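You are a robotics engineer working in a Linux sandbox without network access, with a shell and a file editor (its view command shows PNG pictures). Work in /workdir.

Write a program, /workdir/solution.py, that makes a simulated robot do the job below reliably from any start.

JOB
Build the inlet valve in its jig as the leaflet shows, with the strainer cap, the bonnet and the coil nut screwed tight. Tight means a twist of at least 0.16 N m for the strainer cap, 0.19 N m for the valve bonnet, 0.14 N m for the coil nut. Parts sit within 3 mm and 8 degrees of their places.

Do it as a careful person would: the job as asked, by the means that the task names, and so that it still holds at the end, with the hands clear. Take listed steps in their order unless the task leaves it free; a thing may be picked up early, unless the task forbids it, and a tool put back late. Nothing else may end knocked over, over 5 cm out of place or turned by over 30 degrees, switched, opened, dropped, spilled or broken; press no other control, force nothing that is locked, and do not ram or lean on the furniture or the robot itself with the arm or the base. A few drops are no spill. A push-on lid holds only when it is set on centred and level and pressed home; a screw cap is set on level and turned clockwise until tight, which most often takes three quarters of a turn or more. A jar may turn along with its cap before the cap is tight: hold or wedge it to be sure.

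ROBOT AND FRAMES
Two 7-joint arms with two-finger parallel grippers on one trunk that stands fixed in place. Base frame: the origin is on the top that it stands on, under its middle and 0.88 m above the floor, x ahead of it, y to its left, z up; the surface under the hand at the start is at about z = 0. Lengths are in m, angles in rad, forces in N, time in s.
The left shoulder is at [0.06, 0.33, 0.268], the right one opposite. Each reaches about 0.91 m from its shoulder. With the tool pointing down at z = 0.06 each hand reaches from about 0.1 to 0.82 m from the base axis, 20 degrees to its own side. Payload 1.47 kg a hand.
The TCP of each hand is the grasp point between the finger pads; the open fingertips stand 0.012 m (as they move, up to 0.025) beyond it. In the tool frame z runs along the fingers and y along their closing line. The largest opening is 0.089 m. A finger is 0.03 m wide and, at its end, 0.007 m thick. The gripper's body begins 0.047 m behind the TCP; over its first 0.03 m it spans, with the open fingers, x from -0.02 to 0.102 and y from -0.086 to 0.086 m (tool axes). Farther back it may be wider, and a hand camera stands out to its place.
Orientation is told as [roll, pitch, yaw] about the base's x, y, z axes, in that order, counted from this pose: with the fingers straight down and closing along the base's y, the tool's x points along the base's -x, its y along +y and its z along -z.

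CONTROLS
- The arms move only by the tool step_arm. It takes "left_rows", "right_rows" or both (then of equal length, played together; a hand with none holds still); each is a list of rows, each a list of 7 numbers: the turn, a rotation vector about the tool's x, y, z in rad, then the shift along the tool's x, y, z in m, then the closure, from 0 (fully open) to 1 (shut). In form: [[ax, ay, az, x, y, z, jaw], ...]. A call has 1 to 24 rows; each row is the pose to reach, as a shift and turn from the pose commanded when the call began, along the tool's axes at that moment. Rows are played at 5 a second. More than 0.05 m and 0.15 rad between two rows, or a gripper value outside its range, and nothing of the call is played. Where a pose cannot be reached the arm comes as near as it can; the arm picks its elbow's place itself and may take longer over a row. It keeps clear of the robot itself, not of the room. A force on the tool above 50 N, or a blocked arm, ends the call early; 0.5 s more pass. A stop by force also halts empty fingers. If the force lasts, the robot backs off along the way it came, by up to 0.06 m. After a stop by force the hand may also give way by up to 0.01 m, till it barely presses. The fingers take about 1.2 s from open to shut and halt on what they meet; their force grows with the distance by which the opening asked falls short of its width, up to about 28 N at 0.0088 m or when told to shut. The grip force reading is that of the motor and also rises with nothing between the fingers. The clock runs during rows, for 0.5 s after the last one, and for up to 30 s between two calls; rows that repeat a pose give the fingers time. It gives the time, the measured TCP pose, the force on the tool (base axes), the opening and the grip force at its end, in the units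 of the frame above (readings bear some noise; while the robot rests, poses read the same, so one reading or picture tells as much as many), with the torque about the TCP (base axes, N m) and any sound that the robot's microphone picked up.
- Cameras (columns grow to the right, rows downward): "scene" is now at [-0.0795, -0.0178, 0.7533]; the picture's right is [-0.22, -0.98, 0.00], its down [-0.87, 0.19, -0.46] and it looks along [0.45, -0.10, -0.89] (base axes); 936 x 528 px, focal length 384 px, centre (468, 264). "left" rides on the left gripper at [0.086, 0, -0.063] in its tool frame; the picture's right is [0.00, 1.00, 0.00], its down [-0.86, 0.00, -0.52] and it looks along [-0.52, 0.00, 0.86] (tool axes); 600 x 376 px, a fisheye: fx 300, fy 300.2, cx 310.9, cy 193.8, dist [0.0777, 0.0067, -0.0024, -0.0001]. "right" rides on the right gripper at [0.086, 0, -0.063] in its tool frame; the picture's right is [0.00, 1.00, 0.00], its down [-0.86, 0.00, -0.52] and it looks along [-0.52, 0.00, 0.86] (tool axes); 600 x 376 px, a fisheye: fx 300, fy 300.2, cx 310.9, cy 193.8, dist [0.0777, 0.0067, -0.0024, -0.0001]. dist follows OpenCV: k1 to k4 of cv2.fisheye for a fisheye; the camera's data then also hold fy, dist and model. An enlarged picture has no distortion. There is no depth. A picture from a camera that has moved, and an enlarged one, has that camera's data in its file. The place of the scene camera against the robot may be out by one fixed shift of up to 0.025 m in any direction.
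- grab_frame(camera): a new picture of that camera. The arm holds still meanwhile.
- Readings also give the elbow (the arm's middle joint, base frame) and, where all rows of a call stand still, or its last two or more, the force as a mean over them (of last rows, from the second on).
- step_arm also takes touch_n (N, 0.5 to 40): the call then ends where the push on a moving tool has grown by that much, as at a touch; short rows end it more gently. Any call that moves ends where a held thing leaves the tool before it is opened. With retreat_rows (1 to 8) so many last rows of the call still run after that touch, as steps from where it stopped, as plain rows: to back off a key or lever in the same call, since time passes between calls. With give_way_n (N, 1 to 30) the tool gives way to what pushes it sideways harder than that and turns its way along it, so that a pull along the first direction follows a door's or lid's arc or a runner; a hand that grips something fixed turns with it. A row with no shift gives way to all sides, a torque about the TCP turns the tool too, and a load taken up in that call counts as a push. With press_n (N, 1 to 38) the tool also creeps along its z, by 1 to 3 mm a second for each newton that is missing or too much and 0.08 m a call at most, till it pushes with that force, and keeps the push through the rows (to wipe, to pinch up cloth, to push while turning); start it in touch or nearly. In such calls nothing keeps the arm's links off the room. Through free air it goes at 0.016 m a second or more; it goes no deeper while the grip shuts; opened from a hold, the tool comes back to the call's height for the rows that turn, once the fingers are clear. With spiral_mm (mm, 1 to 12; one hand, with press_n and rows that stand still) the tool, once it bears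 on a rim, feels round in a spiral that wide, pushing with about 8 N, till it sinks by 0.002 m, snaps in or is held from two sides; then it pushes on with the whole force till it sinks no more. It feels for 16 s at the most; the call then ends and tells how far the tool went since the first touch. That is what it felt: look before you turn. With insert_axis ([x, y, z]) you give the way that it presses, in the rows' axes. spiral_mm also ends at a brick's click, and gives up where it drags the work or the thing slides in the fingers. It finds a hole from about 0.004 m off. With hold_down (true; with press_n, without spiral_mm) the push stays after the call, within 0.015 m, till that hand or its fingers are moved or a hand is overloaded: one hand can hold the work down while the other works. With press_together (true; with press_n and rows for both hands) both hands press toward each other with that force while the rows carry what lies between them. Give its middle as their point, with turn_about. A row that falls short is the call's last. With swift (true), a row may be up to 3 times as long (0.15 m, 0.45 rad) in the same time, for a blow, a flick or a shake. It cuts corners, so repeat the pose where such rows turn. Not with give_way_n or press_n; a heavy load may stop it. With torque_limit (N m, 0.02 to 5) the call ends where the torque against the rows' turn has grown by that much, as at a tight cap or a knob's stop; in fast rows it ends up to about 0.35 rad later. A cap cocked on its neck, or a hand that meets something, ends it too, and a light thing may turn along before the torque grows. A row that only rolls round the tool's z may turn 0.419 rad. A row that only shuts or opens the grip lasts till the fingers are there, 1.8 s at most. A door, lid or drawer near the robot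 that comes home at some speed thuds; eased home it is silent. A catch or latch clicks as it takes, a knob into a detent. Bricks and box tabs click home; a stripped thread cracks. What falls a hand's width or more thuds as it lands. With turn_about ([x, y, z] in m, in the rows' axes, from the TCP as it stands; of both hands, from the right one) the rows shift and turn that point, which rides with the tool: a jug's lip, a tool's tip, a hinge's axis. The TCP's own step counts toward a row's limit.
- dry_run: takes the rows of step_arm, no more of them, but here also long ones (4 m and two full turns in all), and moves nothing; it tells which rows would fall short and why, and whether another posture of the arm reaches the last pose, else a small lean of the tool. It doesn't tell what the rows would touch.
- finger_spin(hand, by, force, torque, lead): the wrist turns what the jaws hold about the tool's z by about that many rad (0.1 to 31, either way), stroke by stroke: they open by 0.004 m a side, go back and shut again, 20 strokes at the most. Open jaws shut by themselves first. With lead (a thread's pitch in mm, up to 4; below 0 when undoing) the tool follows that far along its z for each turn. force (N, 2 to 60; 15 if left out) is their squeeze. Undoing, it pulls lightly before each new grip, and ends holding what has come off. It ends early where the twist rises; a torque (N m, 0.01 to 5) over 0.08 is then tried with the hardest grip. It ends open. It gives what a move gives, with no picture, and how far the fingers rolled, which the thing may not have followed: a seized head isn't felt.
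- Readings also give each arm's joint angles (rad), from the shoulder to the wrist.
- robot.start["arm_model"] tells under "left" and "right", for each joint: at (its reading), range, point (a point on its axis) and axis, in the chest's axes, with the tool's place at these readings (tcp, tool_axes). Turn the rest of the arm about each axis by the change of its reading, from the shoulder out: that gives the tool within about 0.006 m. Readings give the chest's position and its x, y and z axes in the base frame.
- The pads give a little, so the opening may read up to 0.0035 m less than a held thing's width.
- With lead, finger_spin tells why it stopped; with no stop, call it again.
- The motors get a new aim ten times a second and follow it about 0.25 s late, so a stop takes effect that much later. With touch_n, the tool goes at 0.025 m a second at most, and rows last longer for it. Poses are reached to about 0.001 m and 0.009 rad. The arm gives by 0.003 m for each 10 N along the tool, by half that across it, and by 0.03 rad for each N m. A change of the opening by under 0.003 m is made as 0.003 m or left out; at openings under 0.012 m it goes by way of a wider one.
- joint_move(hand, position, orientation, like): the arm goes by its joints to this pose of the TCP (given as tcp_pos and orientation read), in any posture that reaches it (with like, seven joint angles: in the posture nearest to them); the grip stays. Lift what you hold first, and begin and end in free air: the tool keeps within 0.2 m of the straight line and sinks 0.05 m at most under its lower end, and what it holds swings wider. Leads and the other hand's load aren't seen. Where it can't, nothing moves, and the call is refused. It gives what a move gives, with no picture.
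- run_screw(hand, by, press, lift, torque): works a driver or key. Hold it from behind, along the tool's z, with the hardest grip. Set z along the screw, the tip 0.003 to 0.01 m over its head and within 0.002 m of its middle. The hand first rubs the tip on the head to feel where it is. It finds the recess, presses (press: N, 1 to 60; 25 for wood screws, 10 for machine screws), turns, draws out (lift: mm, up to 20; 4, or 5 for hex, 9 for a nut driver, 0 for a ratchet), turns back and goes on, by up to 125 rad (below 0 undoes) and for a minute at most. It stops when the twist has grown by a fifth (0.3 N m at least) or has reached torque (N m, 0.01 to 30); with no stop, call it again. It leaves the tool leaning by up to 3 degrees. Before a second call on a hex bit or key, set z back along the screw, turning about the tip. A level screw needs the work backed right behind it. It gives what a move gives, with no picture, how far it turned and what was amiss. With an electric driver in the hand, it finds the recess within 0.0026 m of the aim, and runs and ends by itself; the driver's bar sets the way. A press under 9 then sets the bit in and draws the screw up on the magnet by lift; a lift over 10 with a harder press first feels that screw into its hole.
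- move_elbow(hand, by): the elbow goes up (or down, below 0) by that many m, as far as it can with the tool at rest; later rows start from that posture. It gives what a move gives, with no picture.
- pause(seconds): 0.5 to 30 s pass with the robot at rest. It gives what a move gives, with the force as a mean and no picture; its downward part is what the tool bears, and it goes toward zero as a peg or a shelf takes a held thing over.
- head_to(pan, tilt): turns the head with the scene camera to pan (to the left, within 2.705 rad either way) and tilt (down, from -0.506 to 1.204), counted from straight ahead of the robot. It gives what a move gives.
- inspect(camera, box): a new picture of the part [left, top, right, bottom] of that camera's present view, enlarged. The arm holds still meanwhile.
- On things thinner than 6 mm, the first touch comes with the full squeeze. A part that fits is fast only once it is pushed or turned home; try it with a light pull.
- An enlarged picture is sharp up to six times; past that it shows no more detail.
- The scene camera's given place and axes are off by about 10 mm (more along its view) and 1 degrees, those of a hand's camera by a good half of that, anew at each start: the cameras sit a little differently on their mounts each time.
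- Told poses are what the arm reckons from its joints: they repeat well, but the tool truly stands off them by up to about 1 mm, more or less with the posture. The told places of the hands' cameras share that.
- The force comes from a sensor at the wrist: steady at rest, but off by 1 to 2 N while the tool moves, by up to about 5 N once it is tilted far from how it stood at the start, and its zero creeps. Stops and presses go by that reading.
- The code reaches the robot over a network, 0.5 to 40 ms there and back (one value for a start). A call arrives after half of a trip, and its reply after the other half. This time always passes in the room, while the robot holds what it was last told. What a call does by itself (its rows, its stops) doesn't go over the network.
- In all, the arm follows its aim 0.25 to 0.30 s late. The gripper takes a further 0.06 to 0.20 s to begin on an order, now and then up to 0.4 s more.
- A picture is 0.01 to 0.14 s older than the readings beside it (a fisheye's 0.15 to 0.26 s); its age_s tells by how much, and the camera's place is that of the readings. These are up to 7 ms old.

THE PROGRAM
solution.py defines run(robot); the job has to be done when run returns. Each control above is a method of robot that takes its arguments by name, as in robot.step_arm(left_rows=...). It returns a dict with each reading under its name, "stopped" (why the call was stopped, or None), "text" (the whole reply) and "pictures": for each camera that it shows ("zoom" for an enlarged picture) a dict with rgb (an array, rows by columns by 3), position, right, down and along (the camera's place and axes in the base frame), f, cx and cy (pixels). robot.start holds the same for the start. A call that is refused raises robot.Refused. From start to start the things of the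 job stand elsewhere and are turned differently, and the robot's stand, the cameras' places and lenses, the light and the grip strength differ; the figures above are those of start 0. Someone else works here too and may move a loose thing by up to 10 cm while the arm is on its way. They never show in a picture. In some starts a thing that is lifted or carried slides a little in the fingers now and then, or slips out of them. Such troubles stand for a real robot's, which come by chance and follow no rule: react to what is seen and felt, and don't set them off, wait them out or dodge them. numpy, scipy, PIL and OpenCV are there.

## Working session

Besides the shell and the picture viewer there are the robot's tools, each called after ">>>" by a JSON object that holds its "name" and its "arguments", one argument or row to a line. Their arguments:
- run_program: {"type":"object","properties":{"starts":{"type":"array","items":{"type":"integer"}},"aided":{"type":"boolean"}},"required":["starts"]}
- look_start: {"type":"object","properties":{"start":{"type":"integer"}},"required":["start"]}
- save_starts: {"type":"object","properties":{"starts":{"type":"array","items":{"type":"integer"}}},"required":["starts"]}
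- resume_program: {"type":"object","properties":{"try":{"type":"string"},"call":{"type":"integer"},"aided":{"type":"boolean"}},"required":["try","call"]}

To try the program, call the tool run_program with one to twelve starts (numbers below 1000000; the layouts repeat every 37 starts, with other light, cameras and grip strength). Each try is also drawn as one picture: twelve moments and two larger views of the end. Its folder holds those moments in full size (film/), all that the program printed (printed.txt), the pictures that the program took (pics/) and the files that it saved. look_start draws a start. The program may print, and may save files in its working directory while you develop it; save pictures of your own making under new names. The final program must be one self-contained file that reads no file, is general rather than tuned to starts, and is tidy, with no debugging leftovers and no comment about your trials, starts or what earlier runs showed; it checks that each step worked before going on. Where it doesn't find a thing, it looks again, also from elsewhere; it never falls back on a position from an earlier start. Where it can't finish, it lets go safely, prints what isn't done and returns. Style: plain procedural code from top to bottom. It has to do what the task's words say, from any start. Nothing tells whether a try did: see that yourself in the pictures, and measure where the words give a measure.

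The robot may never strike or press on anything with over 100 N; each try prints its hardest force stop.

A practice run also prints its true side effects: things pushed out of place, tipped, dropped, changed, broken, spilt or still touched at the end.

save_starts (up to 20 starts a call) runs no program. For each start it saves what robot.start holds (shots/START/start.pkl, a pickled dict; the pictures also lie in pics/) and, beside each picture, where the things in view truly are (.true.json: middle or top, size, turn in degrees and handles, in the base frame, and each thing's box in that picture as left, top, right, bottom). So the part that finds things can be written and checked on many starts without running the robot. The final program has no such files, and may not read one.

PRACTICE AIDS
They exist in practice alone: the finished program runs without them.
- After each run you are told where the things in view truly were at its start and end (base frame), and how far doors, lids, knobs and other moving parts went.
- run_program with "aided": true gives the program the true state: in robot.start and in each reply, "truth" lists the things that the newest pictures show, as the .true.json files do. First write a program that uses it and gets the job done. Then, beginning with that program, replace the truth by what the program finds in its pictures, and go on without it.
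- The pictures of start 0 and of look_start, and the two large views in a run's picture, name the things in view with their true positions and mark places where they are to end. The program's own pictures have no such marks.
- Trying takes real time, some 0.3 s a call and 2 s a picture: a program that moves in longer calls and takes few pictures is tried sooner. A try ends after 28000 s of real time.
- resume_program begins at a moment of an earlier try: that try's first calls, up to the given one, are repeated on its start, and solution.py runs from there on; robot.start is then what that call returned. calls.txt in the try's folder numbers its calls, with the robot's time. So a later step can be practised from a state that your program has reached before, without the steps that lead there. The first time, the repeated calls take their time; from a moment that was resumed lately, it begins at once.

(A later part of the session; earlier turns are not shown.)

>>> {"name": "run_program", "arguments": {
  "starts": [2058,2024,2025,2026,2027,2028,2029,2030],
  "aided": false
}}

```text
start 2058: the program ran to its end; ended at 1557 s after 692 calls; force stops 0; side effects: none; picture: runs/050_start2058/film.png
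truly, at the start (base frame, m): mesh strainer middle [0.415, 0.142, 0.008], turned 0.0 degrees; valve diaphragm middle [0.324, -0.115, 0.022], turned -180.0 degrees; valve plunger middle [0.447, 0.067, 0.021], turned 28.0 degrees; plunger spring middle [0.219, -0.37, 0.006], turned -167.0 degrees; solenoid coil middle [0.295, 0.032, 0.03], turned 38.0 degrees; strainer cap middle [0.133, -0.098, 0.016], turned -83.0 degrees; valve bonnet middle [0.402, 0.025, 0.029], turned -56.0 degrees; coil nut middle [0.165, -0.038, 0.019], turned 108.0 degrees; water panel carton middle [0.323, 0.338, 0.082], turned -90.0 degrees; valve leaflet middle [0.622, -0.054, 0.133], turned -82.0 degrees; valve kit board middle [0.3, -0.12, 0.015], turned -90.0 degrees; inlet valve body middle [0.265, -0.119, 0.03], turned -90.0 degrees; new pad frame middle [0.392, 0.421, 0.029], turned -92.0 degrees; power switch middle [0.314, -0.445, 0.246], turned to 0.0 degrees (shut 0.0, open 70.0); humidity dial middle [0.315, -0.485, 0.348], turned to 0.0 degrees (shut 0.0, open 270.0); blower switch middle [0.314, -0.525, 0.246], turned to 0.0 degrees (shut 0.0, open 70.0)
truly, at the end (base frame, m): mesh strainer middle [0.265, -0.081, 0.04], turned 100.0 degrees; valve diaphragm middle [0.265, -0.148, 0.046], turned -179.0 degrees; valve plunger middle [0.265, -0.148, 0.061], turned 28.0 degrees; solenoid coil middle [0.268, -0.149, 0.08], turned -91.0 degrees; strainer cap middle [0.265, -0.081, 0.052], turned 8.0 degrees; valve bonnet middle [0.265, -0.149, 0.076], turned 56.0 degrees; coil nut middle [0.265, -0.149, 0.106], turned 86.0 degrees; water panel carton middle [0.323, 0.338, 0.082], turned -90.0 degrees; humidity dial middle [0.315, -0.485, 0.348], turned to 0.0 degrees (shut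 0.0, open 270.0); new pad frame middle [0.392, 0.421, 0.029], turned -92.0 degrees; power switch middle [0.314, -0.445, 0.246], turned to 0.0 degrees (shut 0.0, open 70.0); blower switch middle [0.314, -0.525, 0.246], turned to 0.0 degrees (shut 0.0, open 70.0)
truly, parts that move: power switch turns from 0 (shut) to 70 (open) degrees: 0 at the start, 0 to 0 on the way, 0 at the end; humidity dial turns from 0 (shut) to 270 (open) degrees: 0 at the start, 0 to 0 on the way, 0 at the end; blower switch turns from 0 (shut) to 70 (open) degrees: 0 at the start, 0 to 0 on the way, 0 at the end; water valve lever turns from 0 (shut) to 90 (open) degrees: 0 at the start, 0 to 0 on the way, 0 at the end; humidifier door turns from 0 (shut) to 112 (open) degrees: 0.1 at the start, 0.1 to 0.1 on the way, 0.1 at the end
Trouble: stopped (left hand): the held thing left the tool; the commanded pose is now the measured one.
The valve is built.

start 2024: the program ran to its end; ended at 1544 s after 629 calls; force stops 0; side effects: none; picture: runs/050_start2024/film.png
truly, at the start (base frame, m): mesh strainer middle [0.334, -0.106, 0.03], turned -128.0 degrees; valve diaphragm middle [0.175, 0.082, 0.022], turned 163.0 degrees; valve plunger middle [0.139, -0.252, 0.006], turned 91.0 degrees; plunger spring middle [0.179, -0.127, 0.02], turned 53.0 degrees; solenoid coil middle [0.379, -0.272, 0.03], turned 143.0 degrees; strainer cap middle [0.316, 0.029, 0.024], turned -84.0 degrees; valve bonnet middle [0.443, 0.08, 0.023], turned 9.0 degrees; coil nut middle [0.22, -0.345, 0.019], turned -14.0 degrees; humidity dial middle [0.315, -0.485, 0.348], turned to 0.0 degrees (shut 0.0, open 270.0); power switch middle [0.314, -0.445, 0.246], turned to 0.0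 degrees (shut 0.0, open 70.0); blower switch middle [0.314, -0.525, 0.246], turned to 0.0 degrees (shut 0.0, open 70.0); water valve lever middle [0.206, -0.475, 0.065], turned to 0.0 degrees (shut 0.0, open 90.0); inlet valve body middle [0.265, -0.119, 0.03], turned -90.0 degrees; valve kit board middle [0.3, -0.12, 0.015], turned -90.0 degrees; valve leaflet middle [0.622, -0.137, 0.133], turned -98.0 degrees; humidifier door middle [0.268, -0.788, 0.297], turned to 0.1 degrees (shut 0.0, open 112.0)
truly, at the end (base frame, m): mesh strainer middle [0.265, -0.079, 0.04], turned -106.0 degrees; valve diaphragm middle [0.264, -0.148, 0.046], turned -178.0 degrees; valve plunger middle [0.264, -0.149, 0.061], turned -168.0 degrees; plunger spring middle [0.264, -0.149, 0.082], turned 51.0 degrees; solenoid coil middle [0.269, -0.148, 0.08], turned -90.0 degrees; strainer cap middle [0.265, -0.08, 0.052], turned -84.0 degrees; valve bonnet middle [0.265, -0.148, 0.076], turned 35.0 degrees; coil nut middle [0.265, -0.148, 0.106], turned -148.0 degrees; water panel carton middle [0.323, 0.338, 0.082], turned -90.0 degrees; humidity dial middle [0.315, -0.485, 0.348], turned to 0.0 degrees (shut 0.0, open 270.0); new pad frame middle [0.392, 0.421, 0.029], turned -92.0 degrees; power switch middle [0.314, -0.445, 0.246], turned to 0.0 degrees (shut 0.0, open 70.0); blower switch middle [0.314, -0.525, 0.246], turned to 0.0 degrees (shut 0.0, open 70.0)
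truly, parts that move: humidity dial turns from 0 (shut) to 270 (open) degrees: 0 at the start, 0 to 0 on the way, 0 at the end; power switch turns from 0 (shut) to 70 (open) degrees: 0 at the start, 0 to 0 on the way, 0 at the end; blower switch turns from 0 (shut) to 70 (open) degrees: 0 at the start, 0 to 0 on the way, 0 at the end; water valve lever turns from 0 (shut) to 90 (open) degrees: 0 at the start, 0 to 0 on the way, 0 at the end; humidifier door turns from 0 (shut) to 112 (open) degrees: 0.1 at the start, 0.1 to 0.1 on the way, 0.1 at the end
The valve is built.

start 2025: the program ran to its end; ended at 1163 s after 476 calls; force stops 0; side effects: none; picture: runs/050_start2025/film.png
truly, at the start (base frame, m): mesh strainer middle [0.15, 0.032, 0.018], turned 142.0 degrees; valve diaphragm middle [0.202, -0.225, 0.022], turned -73.0 degrees; valve plunger middle [0.281, 0.086, 0.033], turned -31.0 degrees; plunger spring middle [0.315, 0.132, 0.008], turned 60.0 degrees; solenoid coil middle [0.336, -0.065, 0.03], turned 163.0 degrees; strainer cap middle [0.178, -0.079, 0.024], turned -118.0 degrees; valve bonnet middle [0.433, 0.009, 0.037], turned 87.0 degrees; coil nut middle [0.287, -0.324, 0.019], turned 15.0 degrees; valve leaflet middle [0.586, -0.162, 0.133], turned -88.0 degrees; power switch middle [0.314, -0.445, 0.246], turned to 0.0 degrees (shut 0.0, open 70.0); humidity dial middle [0.315, -0.485, 0.348], turned to 0.0 degrees (shut 0.0, open 270.0); inlet valve body middle [0.265, -0.119, 0.03], turned -90.0 degrees; valve kit board middle [0.3, -0.12, 0.015], turned -90.0 degrees; water panel carton middle [0.323, 0.338, 0.082], turned -90.0 degrees; blower switch middle [0.314, -0.525, 0.246], turned to 0.0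 degrees (shut 0.0, open 70.0); water valve lever middle [0.206, -0.475, 0.065], turned to 0.0 degrees (shut 0.0, open 90.0)
truly, at the end (base frame, m): mesh strainer middle [0.265, -0.08, 0.04], turned 140.0 degrees; valve diaphragm middle [0.265, -0.148, 0.046], turned -74.0 degrees; valve plunger middle [0.265, -0.149, 0.061], turned -55.0 degrees; plunger spring middle [0.266, -0.148, 0.082], turned 172.0 degrees; solenoid coil middle [0.269, -0.147, 0.08], turned -91.0 degrees; strainer cap middle [0.265, -0.08, 0.052], turned -141.0 degrees; valve bonnet middle [0.265, -0.148, 0.076], turned 124.0 degrees; coil nut middle [0.265, -0.148, 0.106], turned 14.0 degrees; water panel carton middle [0.323, 0.338, 0.082], turned -90.0 degrees; humidity dial middle [0.315, -0.485, 0.348], turned to 0.0 degrees (shut 0.0, open 270.0); new pad frame middle [0.392, 0.421, 0.029], turned -92.0 degrees; power switch middle [0.314, -0.445, 0.246], turned to 0.0 degrees (shut 0.0, open 70.0); blower switch middle [0.314, -0.525, 0.246], turned to 0.0 degrees (shut 0.0, open 70.0)
truly, parts that move: power switch turns from 0 (shut) to 70 (open) degrees: 0 at the start, 0 to 0 on the way, 0 at the end; humidity dial turns from 0 (shut) to 270 (open) degrees: 0 at the start, 0 to 0 on the way, 0 at the end; blower switch turns from 0 (shut) to 70 (open) degrees: 0 at the start, 0 to 0 on the way, 0 at the end; water valve lever turns from 0 (shut) to 90 (open) degrees: 0 at the start, 0 to 0 on the way, 0 at the end
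The valve is built.

start 2026: the program ran to its end; ended at 1352 s after 607 calls; force stops 0; side effects: none; picture: runs/050_start2026/film.png
truly, at the start (base frame, m): mesh strainer middle [0.206, -0.103, 0.03], turned -16.0 degrees; valve diaphragm middle [0.452, 0.012, 0.016], turned -73.0 degrees; valve plunger middle [0.461, -0.276, 0.006], turned -90.0 degrees; plunger spring middle [0.343, -0.15, 0.02], turned 159.0 degrees; solenoid coil middle [0.167, -0.255, 0.03], turned 58.0 degrees; strainer cap middle [0.382, -0.014, 0.024], turned 51.0 degrees; valve bonnet middle [0.295, 0.008, 0.029], turned -135.0 degrees; coil nut middle [0.15, -0.111, 0.012], turned -70.0 degrees; power switch middle [0.314, -0.495, 0.246], turned to 0.0 degrees (shut 0.0, open 70.0); humidity dial middle [0.315, -0.535, 0.348], turned to 0.0 degrees (shut 0.0, open 270.0); blower switch middle [0.314, -0.575, 0.246], turned to 0.0 degrees (shut 0.0, open 70.0); valve leaflet middle [0.605, -0.118, 0.133], turned -96.0 degrees; water valve lever middle [0.206, -0.525, 0.065], turned to 0.0 degrees (shut 0.0, open 90.0); valve kit board middle [0.3, -0.17, 0.015], turned -90.0 degrees; inlet valve body middle [0.265, -0.169, 0.03], turned -90.0 degrees; water panel carton middle [0.323, 0.288, 0.082], turned -90.0 degrees
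truly, at the end (base frame, m): mesh strainer middle [0.265, -0.13, 0.04], turned -38.0 degrees; valve diaphragm middle [0.266, -0.198, 0.046], turned 61.0 degrees; valve plunger middle [0.266, -0.198, 0.061], turned -102.0 degrees; plunger spring middle [0.266, -0.197, 0.082], turned 89.0 degrees; solenoid coil middle [0.269, -0.198, 0.08], turned -91.0 degrees; strainer cap middle [0.265, -0.13, 0.052], turned 50.0 degrees; valve bonnet middle [0.265, -0.198, 0.076], turned 78.0 degrees; coil nut middle [0.265, -0.198, 0.106], turned 89.0 degrees; water panel carton middle [0.323, 0.288, 0.082], turned -90.0 degrees; humidity dial middle [0.315, -0.535, 0.348], turned to 0.0 degrees (shut 0.0, open 270.0); new pad frame middle [0.392, 0.371, 0.029], turned -92.0 degrees; power switch middle [0.314, -0.495, 0.246], turned to 0.0 degrees (shut 0.0, open 70.0)
truly, parts that move: power switch turns from 0 (shut) to 70 (open) degrees: 0 at the start, 0 to 0 on the way, 0 at the end; humidity dial turns from 0 (shut) to 270 (open) degrees: 0 at the start, 0 to 0 on the way, 0 at the end; blower switch turns from 0 (shut) to 70 (open) degrees: 0 at the start, 0 to 0 on the way, 0 at the end; water valve lever turns from 0 (shut) to 90 (open) degrees: 0 at the start, 0 to 0 on the way, 0 at the end
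The valve is built.

start 2027: the program ran to its end; ended at 1441 s after 634 calls; force stops 0; side effects: none; picture: runs/050_start2027/film.png
truly, at the start (base frame, m): mesh strainer middle [0.206, -0.144, 0.03], turned 171.0 degrees; valve diaphragm middle [0.449, -0.226, 0.017], turned -115.0 degrees; valve plunger middle [0.47, 0.016, 0.006], turned -86.0 degrees; plunger spring middle [0.383, -0.309, 0.02], turned 75.0 degrees; solenoid coil middle [0.439, -0.311, 0.03], turned -164.0 degrees; strainer cap middle [0.171, 0.082, 0.024], turned -155.0 degrees; valve bonnet middle [0.336, -0.113, 0.029], turned 84.0 degrees; coil nut middle [0.291, -0.322, 0.019], turned 10.0 degrees; power switch middle [0.314, -0.445, 0.246], turned to 0.0 degrees (shut 0.0, open 70.0); humidity dial middle [0.315, -0.485, 0.348], turned to 0.0 degrees (shut 0.0, open 270.0); valve leaflet middle [0.613, -0.072, 0.133], turned -84.0 degrees; water valve lever middle [0.206, -0.475, 0.065], turned to 0.0 degrees (shut 0.0, open 90.0); inlet valve body middle [0.265, -0.119, 0.03], turned -90.0 degrees; valve kit board middle [0.3, -0.12, 0.015], turned -90.0 degrees; water panel carton middle [0.323, 0.338, 0.082], turned -90.0 degrees; humidifier door middle [0.268, -0.788, 0.297], turned to 0.1 degrees (shut 0.0, open 112.0)
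truly, at the end (base frame, m): mesh strainer middle [0.265, -0.081, 0.04], turned 171.0 degrees; valve diaphragm middle [0.265, -0.148, 0.046], turned -170.0 degrees; valve plunger middle [0.265, -0.148, 0.061], turned -57.0 degrees; plunger spring middle [0.266, -0.147, 0.082], turned 98.0 degrees; solenoid coil middle [0.269, -0.148, 0.08], turned -90.0 degrees; strainer cap middle [0.265, -0.08, 0.052], turned -155.0 degrees; valve bonnet middle [0.265, -0.148, 0.076], turned 78.0 degrees; coil nut middle [0.265, -0.148, 0.106], turned 9.0 degrees; water panel carton middle [0.323, 0.338, 0.082], turned -90.0 degrees; humidity dial middle [0.315, -0.485, 0.348], turned to 0.0 degrees (shut 0.0, open 270.0); new pad frame middle [0.392, 0.421, 0.029], turned -92.0 degrees; power switch middle [0.314, -0.445, 0.246], turned to 0.0 degrees (shut 0.0, open 70.0); blower switch middle [0.314, -0.525, 0.246], turned to 0.0 degrees (shut 0.0, open 70.0)
truly, parts that move: power switch turns from 0 (shut) to 70 (open) degrees: 0 at the start, 0 to 0 on the way, 0 at the end; humidity dial turns from 0 (shut) to 270 (open) degrees: 0 at the start, 0 to 0 on the way, 0 at the end; water valve lever turns from 0 (shut) to 90 (open) degrees: 0 at the start, 0 to 0 on the way, 0 at the end; humidifier door turns from 0 (shut) to 112 (open) degrees: 0.1 at the start, 0.1 to 0.1 on the way, 0.1 at the end; blower switch turns from 0 (shut) to 70 (open) degrees: 0 at the start, 0 to 0 on the way, 0 at the end
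Trouble: the fingers didn't shut on the plunger spring.
The valve is built.

start 2028: the program ran to its end; ended at 1301 s after 560 calls; force stops 0; side effects: none; picture: runs/050_start2028/film.png
truly, at the start (base frame, m): mesh strainer middle [0.395, -0.047, 0.03], turned -82.0 degrees; valve diaphragm middle [0.161, -0.079, 0.022], turned 120.0 degrees; valve plunger middle [0.192, -0.223, 0.033], turned -101.0 degrees; plunger spring middle [0.203, 0.04, 0.02], turned -118.0 degrees; solenoid coil middle [0.406, -0.338, 0.03], turned -164.0 degrees; strainer cap middle [0.305, 0.114, 0.024], turned -140.0 degrees; valve bonnet middle [0.244, -0.265, 0.029], turned -97.0 degrees; coil nut middle [0.263, -0.34, 0.019], turned -54.0 degrees; humidity dial middle [0.315, -0.485, 0.348], turned to 0.0 degrees (shut 0.0, open 270.0); power switch middle [0.314, -0.445, 0.246], turned to 0.0 degrees (shut 0.0, open 70.0); blower switch middle [0.314, -0.525, 0.246], turned to 0.0 degrees (shut 0.0, open 70.0); valve leaflet middle [0.609, -0.02, 0.133], turned -84.0 degrees; water valve lever middle [0.206, -0.475, 0.065], turned to 0.0 degrees (shut 0.0, open 90.0); valve kit board middle [0.3, -0.12, 0.015], turned -90.0 degrees; inlet valve body middle [0.265, -0.119, 0.03], turned -90.0 degrees; humidifier door middle [0.268, -0.789, 0.297], turned to 0.1 degrees (shut 0.0, open 112.0)
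truly, at the end (base frame, m): mesh strainer middle [0.264, -0.079, 0.04], turned -82.0 degrees; valve diaphragm middle [0.265, -0.148, 0.046], turned 94.0 degrees; valve plunger middle [0.265, -0.148, 0.061], turned -56.0 degrees; plunger spring middle [0.264, -0.149, 0.082], turned -141.0 degrees; solenoid coil middle [0.269, -0.148, 0.08], turned -91.0 degrees; strainer cap middle [0.265, -0.08, 0.052], turned -140.0 degrees; valve bonnet middle [0.265, -0.148, 0.076], turned 82.0 degrees; coil nut middle [0.265, -0.148, 0.106], turned 125.0 degrees; water panel carton middle [0.323, 0.338, 0.082], turned -90.0 degrees; humidity dial middle [0.315, -0.485, 0.348], turned to 0.0 degrees (shut 0.0, open 270.0); new pad frame middle [0.392, 0.421, 0.029], turned -92.0 degrees; power switch middle [0.314, -0.445, 0.246], turned to 0.0 degrees (shut 0.0, open 70.0); blower switch middle [0.314, -0.525, 0.246], turned to 0.0 degrees (shut 0.0, open 70.0)
truly, parts that move: humidity dial turns from 0 (shut) to 270 (open) degrees: 0 at the start, 0 to 0 on the way, 0 at the end; power switch turns from 0 (shut) to 70 (open) degrees: 0 at the start, 0 to 0 on the way, 0 at the end; blower switch turns from 0 (shut) to 70 (open) degrees: 0 at the start, 0 to 0 on the way, 0 at the end; water valve lever turns from 0 (shut) to 90 (open) degrees: 0 at the start, 0 to 0 on the way, 0 at the end; humidifier door turns from 0 (shut) to 112 (open) degrees: 0.1 at the start, 0.1 to 0.1 on the way, 0.1 at the end
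Trouble: the fingers didn't shut on the valve diaphragm.
The valve is built.

start 2029: the program ran to its end; ended at 1429 s after 586 calls; force stops 0; side effects: none; picture: runs/050_start2029/film.png
truly, at the start (base frame, m): mesh strainer middle [0.431, -0.11, 0.03], turned -136.0 degrees; valve diaphragm middle [0.379, -0.245, 0.022], turned 26.0 degrees; valve plunger middle [0.399, -0.169, 0.033], turned -100.0 degrees; plunger spring middle [0.25, -0.373, 0.006], turned -180.0 degrees; solenoid coil middle [0.398, -0.326, 0.03], turned -151.0 degrees; strainer cap middle [0.372, 0.036, 0.024], turned -109.0 degrees; valve bonnet middle [0.196, -0.048, 0.029], turned 39.0 degrees; coil nut middle [0.333, -0.177, 0.019], turned 32.0 degrees; power switch middle [0.314, -0.445, 0.246], turned to 0.0 degrees (shut 0.0, open 70.0); humidity dial middle [0.315, -0.485, 0.348], turned to 0.0 degrees (shut 0.0, open 270.0); blower switch middle [0.314, -0.525, 0.246], turned to 0.0 degrees (shut 0.0, open 70.0); inlet valve body middle [0.265, -0.119, 0.03], turned -90.0 degrees; water valve lever middle [0.206, -0.475, 0.065], turned to 0.0 degrees (shut 0.0, open 90.0); valve kit board middle [0.3, -0.12, 0.015], turned -90.0 degrees; valve leaflet middle [0.608, -0.131, 0.133], turned -99.0 degrees
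truly, at the end (base frame, m): mesh strainer middle [0.265, -0.08, 0.04], turned -113.0 degrees; valve diaphragm middle [0.264, -0.148, 0.046], turned 45.0 degrees; valve plunger middle [0.264, -0.148, 0.061], turned -78.0 degrees; plunger spring middle [0.264, -0.149, 0.082], turned -86.0 degrees; solenoid coil middle [0.269, -0.147, 0.08], turned -90.0 degrees; strainer cap middle [0.265, -0.08, 0.052], turned -109.0 degrees; valve bonnet middle [0.265, -0.148, 0.076], turned 125.0 degrees; coil nut middle [0.265, -0.148, 0.106], turned 58.0 degrees; water panel carton middle [0.323, 0.338, 0.082], turned -90.0 degrees; humidity dial middle [0.315, -0.485, 0.348], turned to 0.0 degrees (shut 0.0, open 270.0); new pad frame middle [0.392, 0.421, 0.029], turned -92.0 degrees; power switch middle [0.314, -0.445, 0.246], turned to 0.0 degrees (shut 0.0, open 70.0); blower switch middle [0.314, -0.525, 0.246], turned to 0.0 degrees (shut 0.0, open 70.0)
truly, parts that move: power switch turns from 0 (shut) to 70 (open) degrees: 0 at the start, 0 to 0 on the way, 0 at the end; humidity dial turns from 0 (shut) to 270 (open) degrees: 0 at the start, 0 to 0 on the way, 0 at the end; blower switch turns from 0 (shut) to 70 (open) degrees: 0 at the start, 0 to 0 on the way, 0 at the end; water valve lever turns from 0 (shut) to 90 (open) degrees: 0 at the start, 0 to 0 on the way, 0 at the end
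The valve is built.

start 2030: the program ran to its end; ended at 1159 s after 461 calls; force stops 0; side effects: none; picture: runs/050_start2030/film.png
truly, at the start (base frame, m): mesh strainer middle [0.268, 0.05, 0.03], turned -22.0 degrees; valve diaphragm middle [0.236, -0.287, 0.022], turned 131.0 degrees; valve plunger middle [0.329, -0.254, 0.033], turned -60.0 degrees; plunger spring middle [0.42, -0.125, 0.02], turned -74.0 degrees; solenoid coil middle [0.365, -0.354, 0.03], turned 144.0 degrees; strainer cap middle [0.165, -0.195, 0.024], turned 45.0 degrees; valve bonnet middle [0.197, -0.12, 0.029], turned -30.0 degrees; coil nut middle [0.343, -0.167, 0.019], turned 159.0 degrees; power switch middle [0.314, -0.495, 0.246], turned to 0.0 degrees (shut 0.0, open 70.0); humidity dial middle [0.315, -0.535, 0.348], turned to 0.0 degrees (shut 0.0, open 270.0); blower switch middle [0.314, -0.575, 0.246], turned to 0.0 degrees (shut 0.0, open 70.0); water valve lever middle [0.206, -0.525, 0.065], turned to 0.0 degrees (shut 0.0, open 90.0); inlet valve body middle [0.265, -0.169, 0.03], turned -90.0 degrees; valve kit board middle [0.3, -0.17, 0.015], turned -90.0 degrees; valve leaflet middle [0.627, -0.245, 0.133], turned -85.0 degrees; water panel carton middle [0.323, 0.288, 0.082], turned -90.0 degrees
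truly, at the end (base frame, m): mesh strainer middle [0.265, -0.13, 0.04], turned -44.0 degrees; valve diaphragm middle [0.265, -0.198, 0.046], turned 126.0 degrees; valve plunger middle [0.265, -0.198, 0.061], turned -83.0 degrees; plunger spring middle [0.265, -0.199, 0.082], turned -97.0 degrees; solenoid coil middle [0.269, -0.197, 0.08], turned -90.0 degrees; strainer cap middle [0.265, -0.13, 0.052], turned -123.0 degrees; valve bonnet middle [0.265, -0.198, 0.076], turned 167.0 degrees; coil nut middle [0.265, -0.198, 0.106], turned 136.0 degrees; water panel carton middle [0.323, 0.288, 0.082], turned -90.0 degrees; humidity dial middle [0.315, -0.535, 0.348], turned to 0.0 degrees (shut 0.0, open 270.0); new pad frame middle [0.392, 0.371, 0.029], turned -92.0 degrees; power switch middle [0.314, -0.495, 0.246], turned to 0.0 degrees (shut 0.0, open 70.0)
truly, parts that move: power switch turns from 0 (shut) to 70 (open) degrees: 0 at the start, 0 to 0 on the way, 0 at the end; humidity dial turns from 0 (shut) to 270 (open) degrees: 0 at the start, 0 to 0 on the way, 0 at the end; blower switch turns from 0 (shut) to 70 (open) degrees: 0 at the start, 0 to 0 on the way, 0 at the end; water valve lever turns from 0 (shut) to 90 (open) degrees: 0 at the start, 0 to 0 on the way, 0 at the end
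The valve is built.
```

```bash
cd /workdir && ls && cmp solution.py final_c.py && echo same && ls -d */ | head -50 && wc -l solution.py
```

```text
base.pkl
build.py
cal1.py
cal_cache.pkl
coil.pkl
dev.py
e1.py
e2.py
e3.py
e4.py
e5.py
e6.py
ed1.py
exp
final_a.py
final_b.py
final_c.py
fits.pkl
groups.pkl
lint.py
mm.py
mont.py
mount33.npy
new.pkl
pics
plain.py
prof.py
prof2.py
prof3.py
prop.pkl
rep.py
resume.py
runs
shots
show.py
solution.py
src
src_ctx5
src_ctx6
src_ctx7
src_ctx8
src_ctx9
start0
sub.py
t1.py
t10.py
t11.py
t12.py
t13.py
t14.py
t15.py
t16.py
t17.py
t18.py
t19.py
t2.py
t20.py
t21.py
t22.py
t23.py
t24.py
t25.py
t26.py
t27.py
t28.py
t29.py
t3.py
t30.py
t31.py
t32.py
t4.py
t40.py
t41.py
t42.py
t43.py
t44.py
t45.py
t46.py
t47.py
t48.py
t49.py
t5.py
t50.py
t51.py
t52.py
t53.py
t54.py
t55.py
t56.py
t57.py
t58.py
t59.py
t5b.py
t6.py
t60.py
t61.py
t62.py
t63.py
t64.py
t65.py
t66.py
t7.py
t8.py
t9.py
tl.py
tri.py
vis0.py
same
exp/
pics/
runs/
shots/
src/
src_ctx5/
src_ctx6/
src_ctx7/
src_ctx8/
src_ctx9/
start0/
1864 solution.py
```

```bash
cd /workdir && cat mm.py; find . -maxdepth 2 -name '050_start2058*' | head; 
```

```text
import sys,glob,cv2,numpy as np,os
run,a,b=sys.argv[1],int(sys.argv[2]),int(sys.argv[3]); S=int(sys.argv[4]) if len(sys.argv)>4 else 160
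fs=sorted((int(os.path.basename(f).split('_')[0]),f) for f in glob.glob(f'runs/{run}/pics/*_zoom.png'))
fs=[x for x in fs if a<=x[0]<=b]; W=1600//S
im=np.zeros((-(-len(fs)//W)*S,W*S,3),np.uint8)
for i,(n,f) in enumerate(fs):
    t=cv2.resize(cv2.imread(f),(S,S),interpolation=cv2.INTER_AREA); cv2.putText(t,str(n),(2,14),0,0.5,(0,255,255),1)
    im[i//W*S:(i//W+1)*S,i%W*S:(i%W+1)*S]=t
cv2.imwrite('/tmp/mm.png',im); print(len(fs))
./runs/050_start2058
```

```bash
cd /workdir && ls runs/050_start2058; cat runs/050_start2058/printed.txt; ls runs/050_start2058/pics/*_zoom.png | wc -l; grep -n -i -E "finger_spin|left|slip" runs/050_start2058/calls.txt | grep -i -E "finger_spin|slip|leaves" | head -40; wc -l runs/050_start2058/calls.txt
```

```text
calls.txt
film
film.png
pics
printed.txt
solution.py
Trouble: stopped (left hand): the held thing left the tool; the commanded pose is now the measured one.
The valve is built.
148
342:342 646.8 s finger_spin
344:344 699.1 s finger_spin
606:606 1227.4 s finger_spin
608:608 1280.4 s finger_spin
667:667 1425.4 s finger_spin
669:669 1490.7 s finger_spin
671:671 1530.4 s finger_spin
692 runs/050_start2058/calls.txt
```

```bash
cd /workdir && python3 mm.py 050_start2058 345 610 160; sed -n '345,420p' runs/050_start2058/calls.txt | cut -c1-150 | tr '\n' ';' | cut -c1-3000
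```

```text
52
345 701.3 s step_arm;346 702.6 s joint_move;347 704.6 s step_arm;348 704.6 s inspect;349 707.2 s joint_move;350 708.2 s pause;351 708.2 s inspect;352 713.9 s joint_move;353 714.9 s pause;354 714.9 s inspect;355 717.7 s step_arm;356 719.3 s joint_move;357 720.3 s pause;358 720.3 s inspect;359 723.7 s step_arm;360 725.5 s step_arm;361 727.2 s step_arm;362 729.4 s step_arm;363 730.3 s joint_move;364 731.4 s pause;365 731.4 s inspect;366 732.6 s step_arm;367 732.6 s inspect;368 734.0 s step_arm;369 739.0 s step_arm;370 741.4 s step_arm;371 742.9 s step_arm;372 745.1 s step_arm;373 746.2 s joint_move;374 748.1 s step_arm;375 748.1 s inspect;376 750.7 s joint_move;377 751.7 s pause;378 751.7 s inspect;379 754.3 s joint_move;380 755.3 s pause;381 755.3 s inspect;382 758.1 s step_arm;383 761.0 s joint_move;384 763.9 s joint_move;385 764.9 s pause;386 764.9 s inspect;387 768.3 s step_arm;388 770.3 s step_arm;389 772.0 s step_arm;390 774.2 s step_arm;391 776.0 s joint_move;392 777.0 s pause;393 777.0 s inspect;394 778.2 s step_arm;395 778.2 s inspect;396 779.6 s step_arm;397 784.2 s step_arm;398 786.7 s step_arm;399 788.2 s step_arm;400 790.4 s step_arm;401 791.3 s joint_move;402 793.5 s step_arm;403 793.5 s inspect;404 796.2 s joint_move;405 797.2 s pause;406 797.2 s inspect;407 799.0 s joint_move;408 800.0 s pause;409 800.0 s inspect;410 802.8 s joint_move;411 805.2 s joint_move;412 806.2 s pause;413 806.2 s inspect;414 809.1 s joint_move;415 812.0 s joint_move;416 813.0 s pause;417 813.0 s inspect;418 817.1 s joint_move;419 818.4 s joint_move;420 819.9 s joint_move;
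```

View /tmp/mm.png

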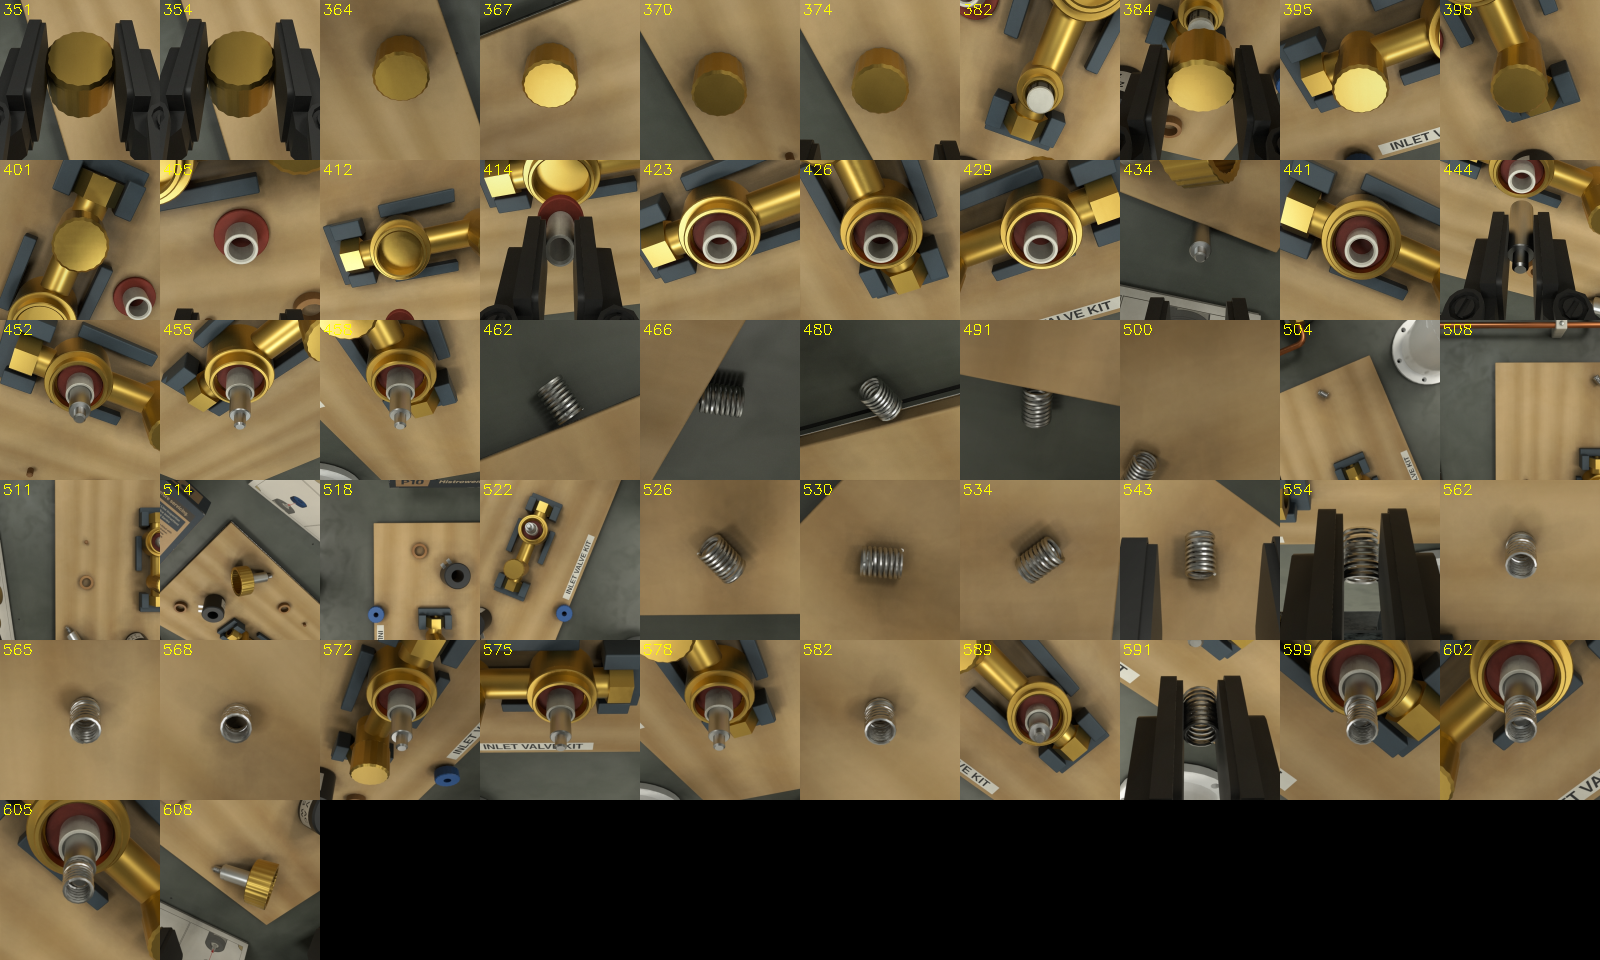

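```bash
cd /workdir && python3 mm.py 050_start2058 606 2000 160
```

```text
29
```

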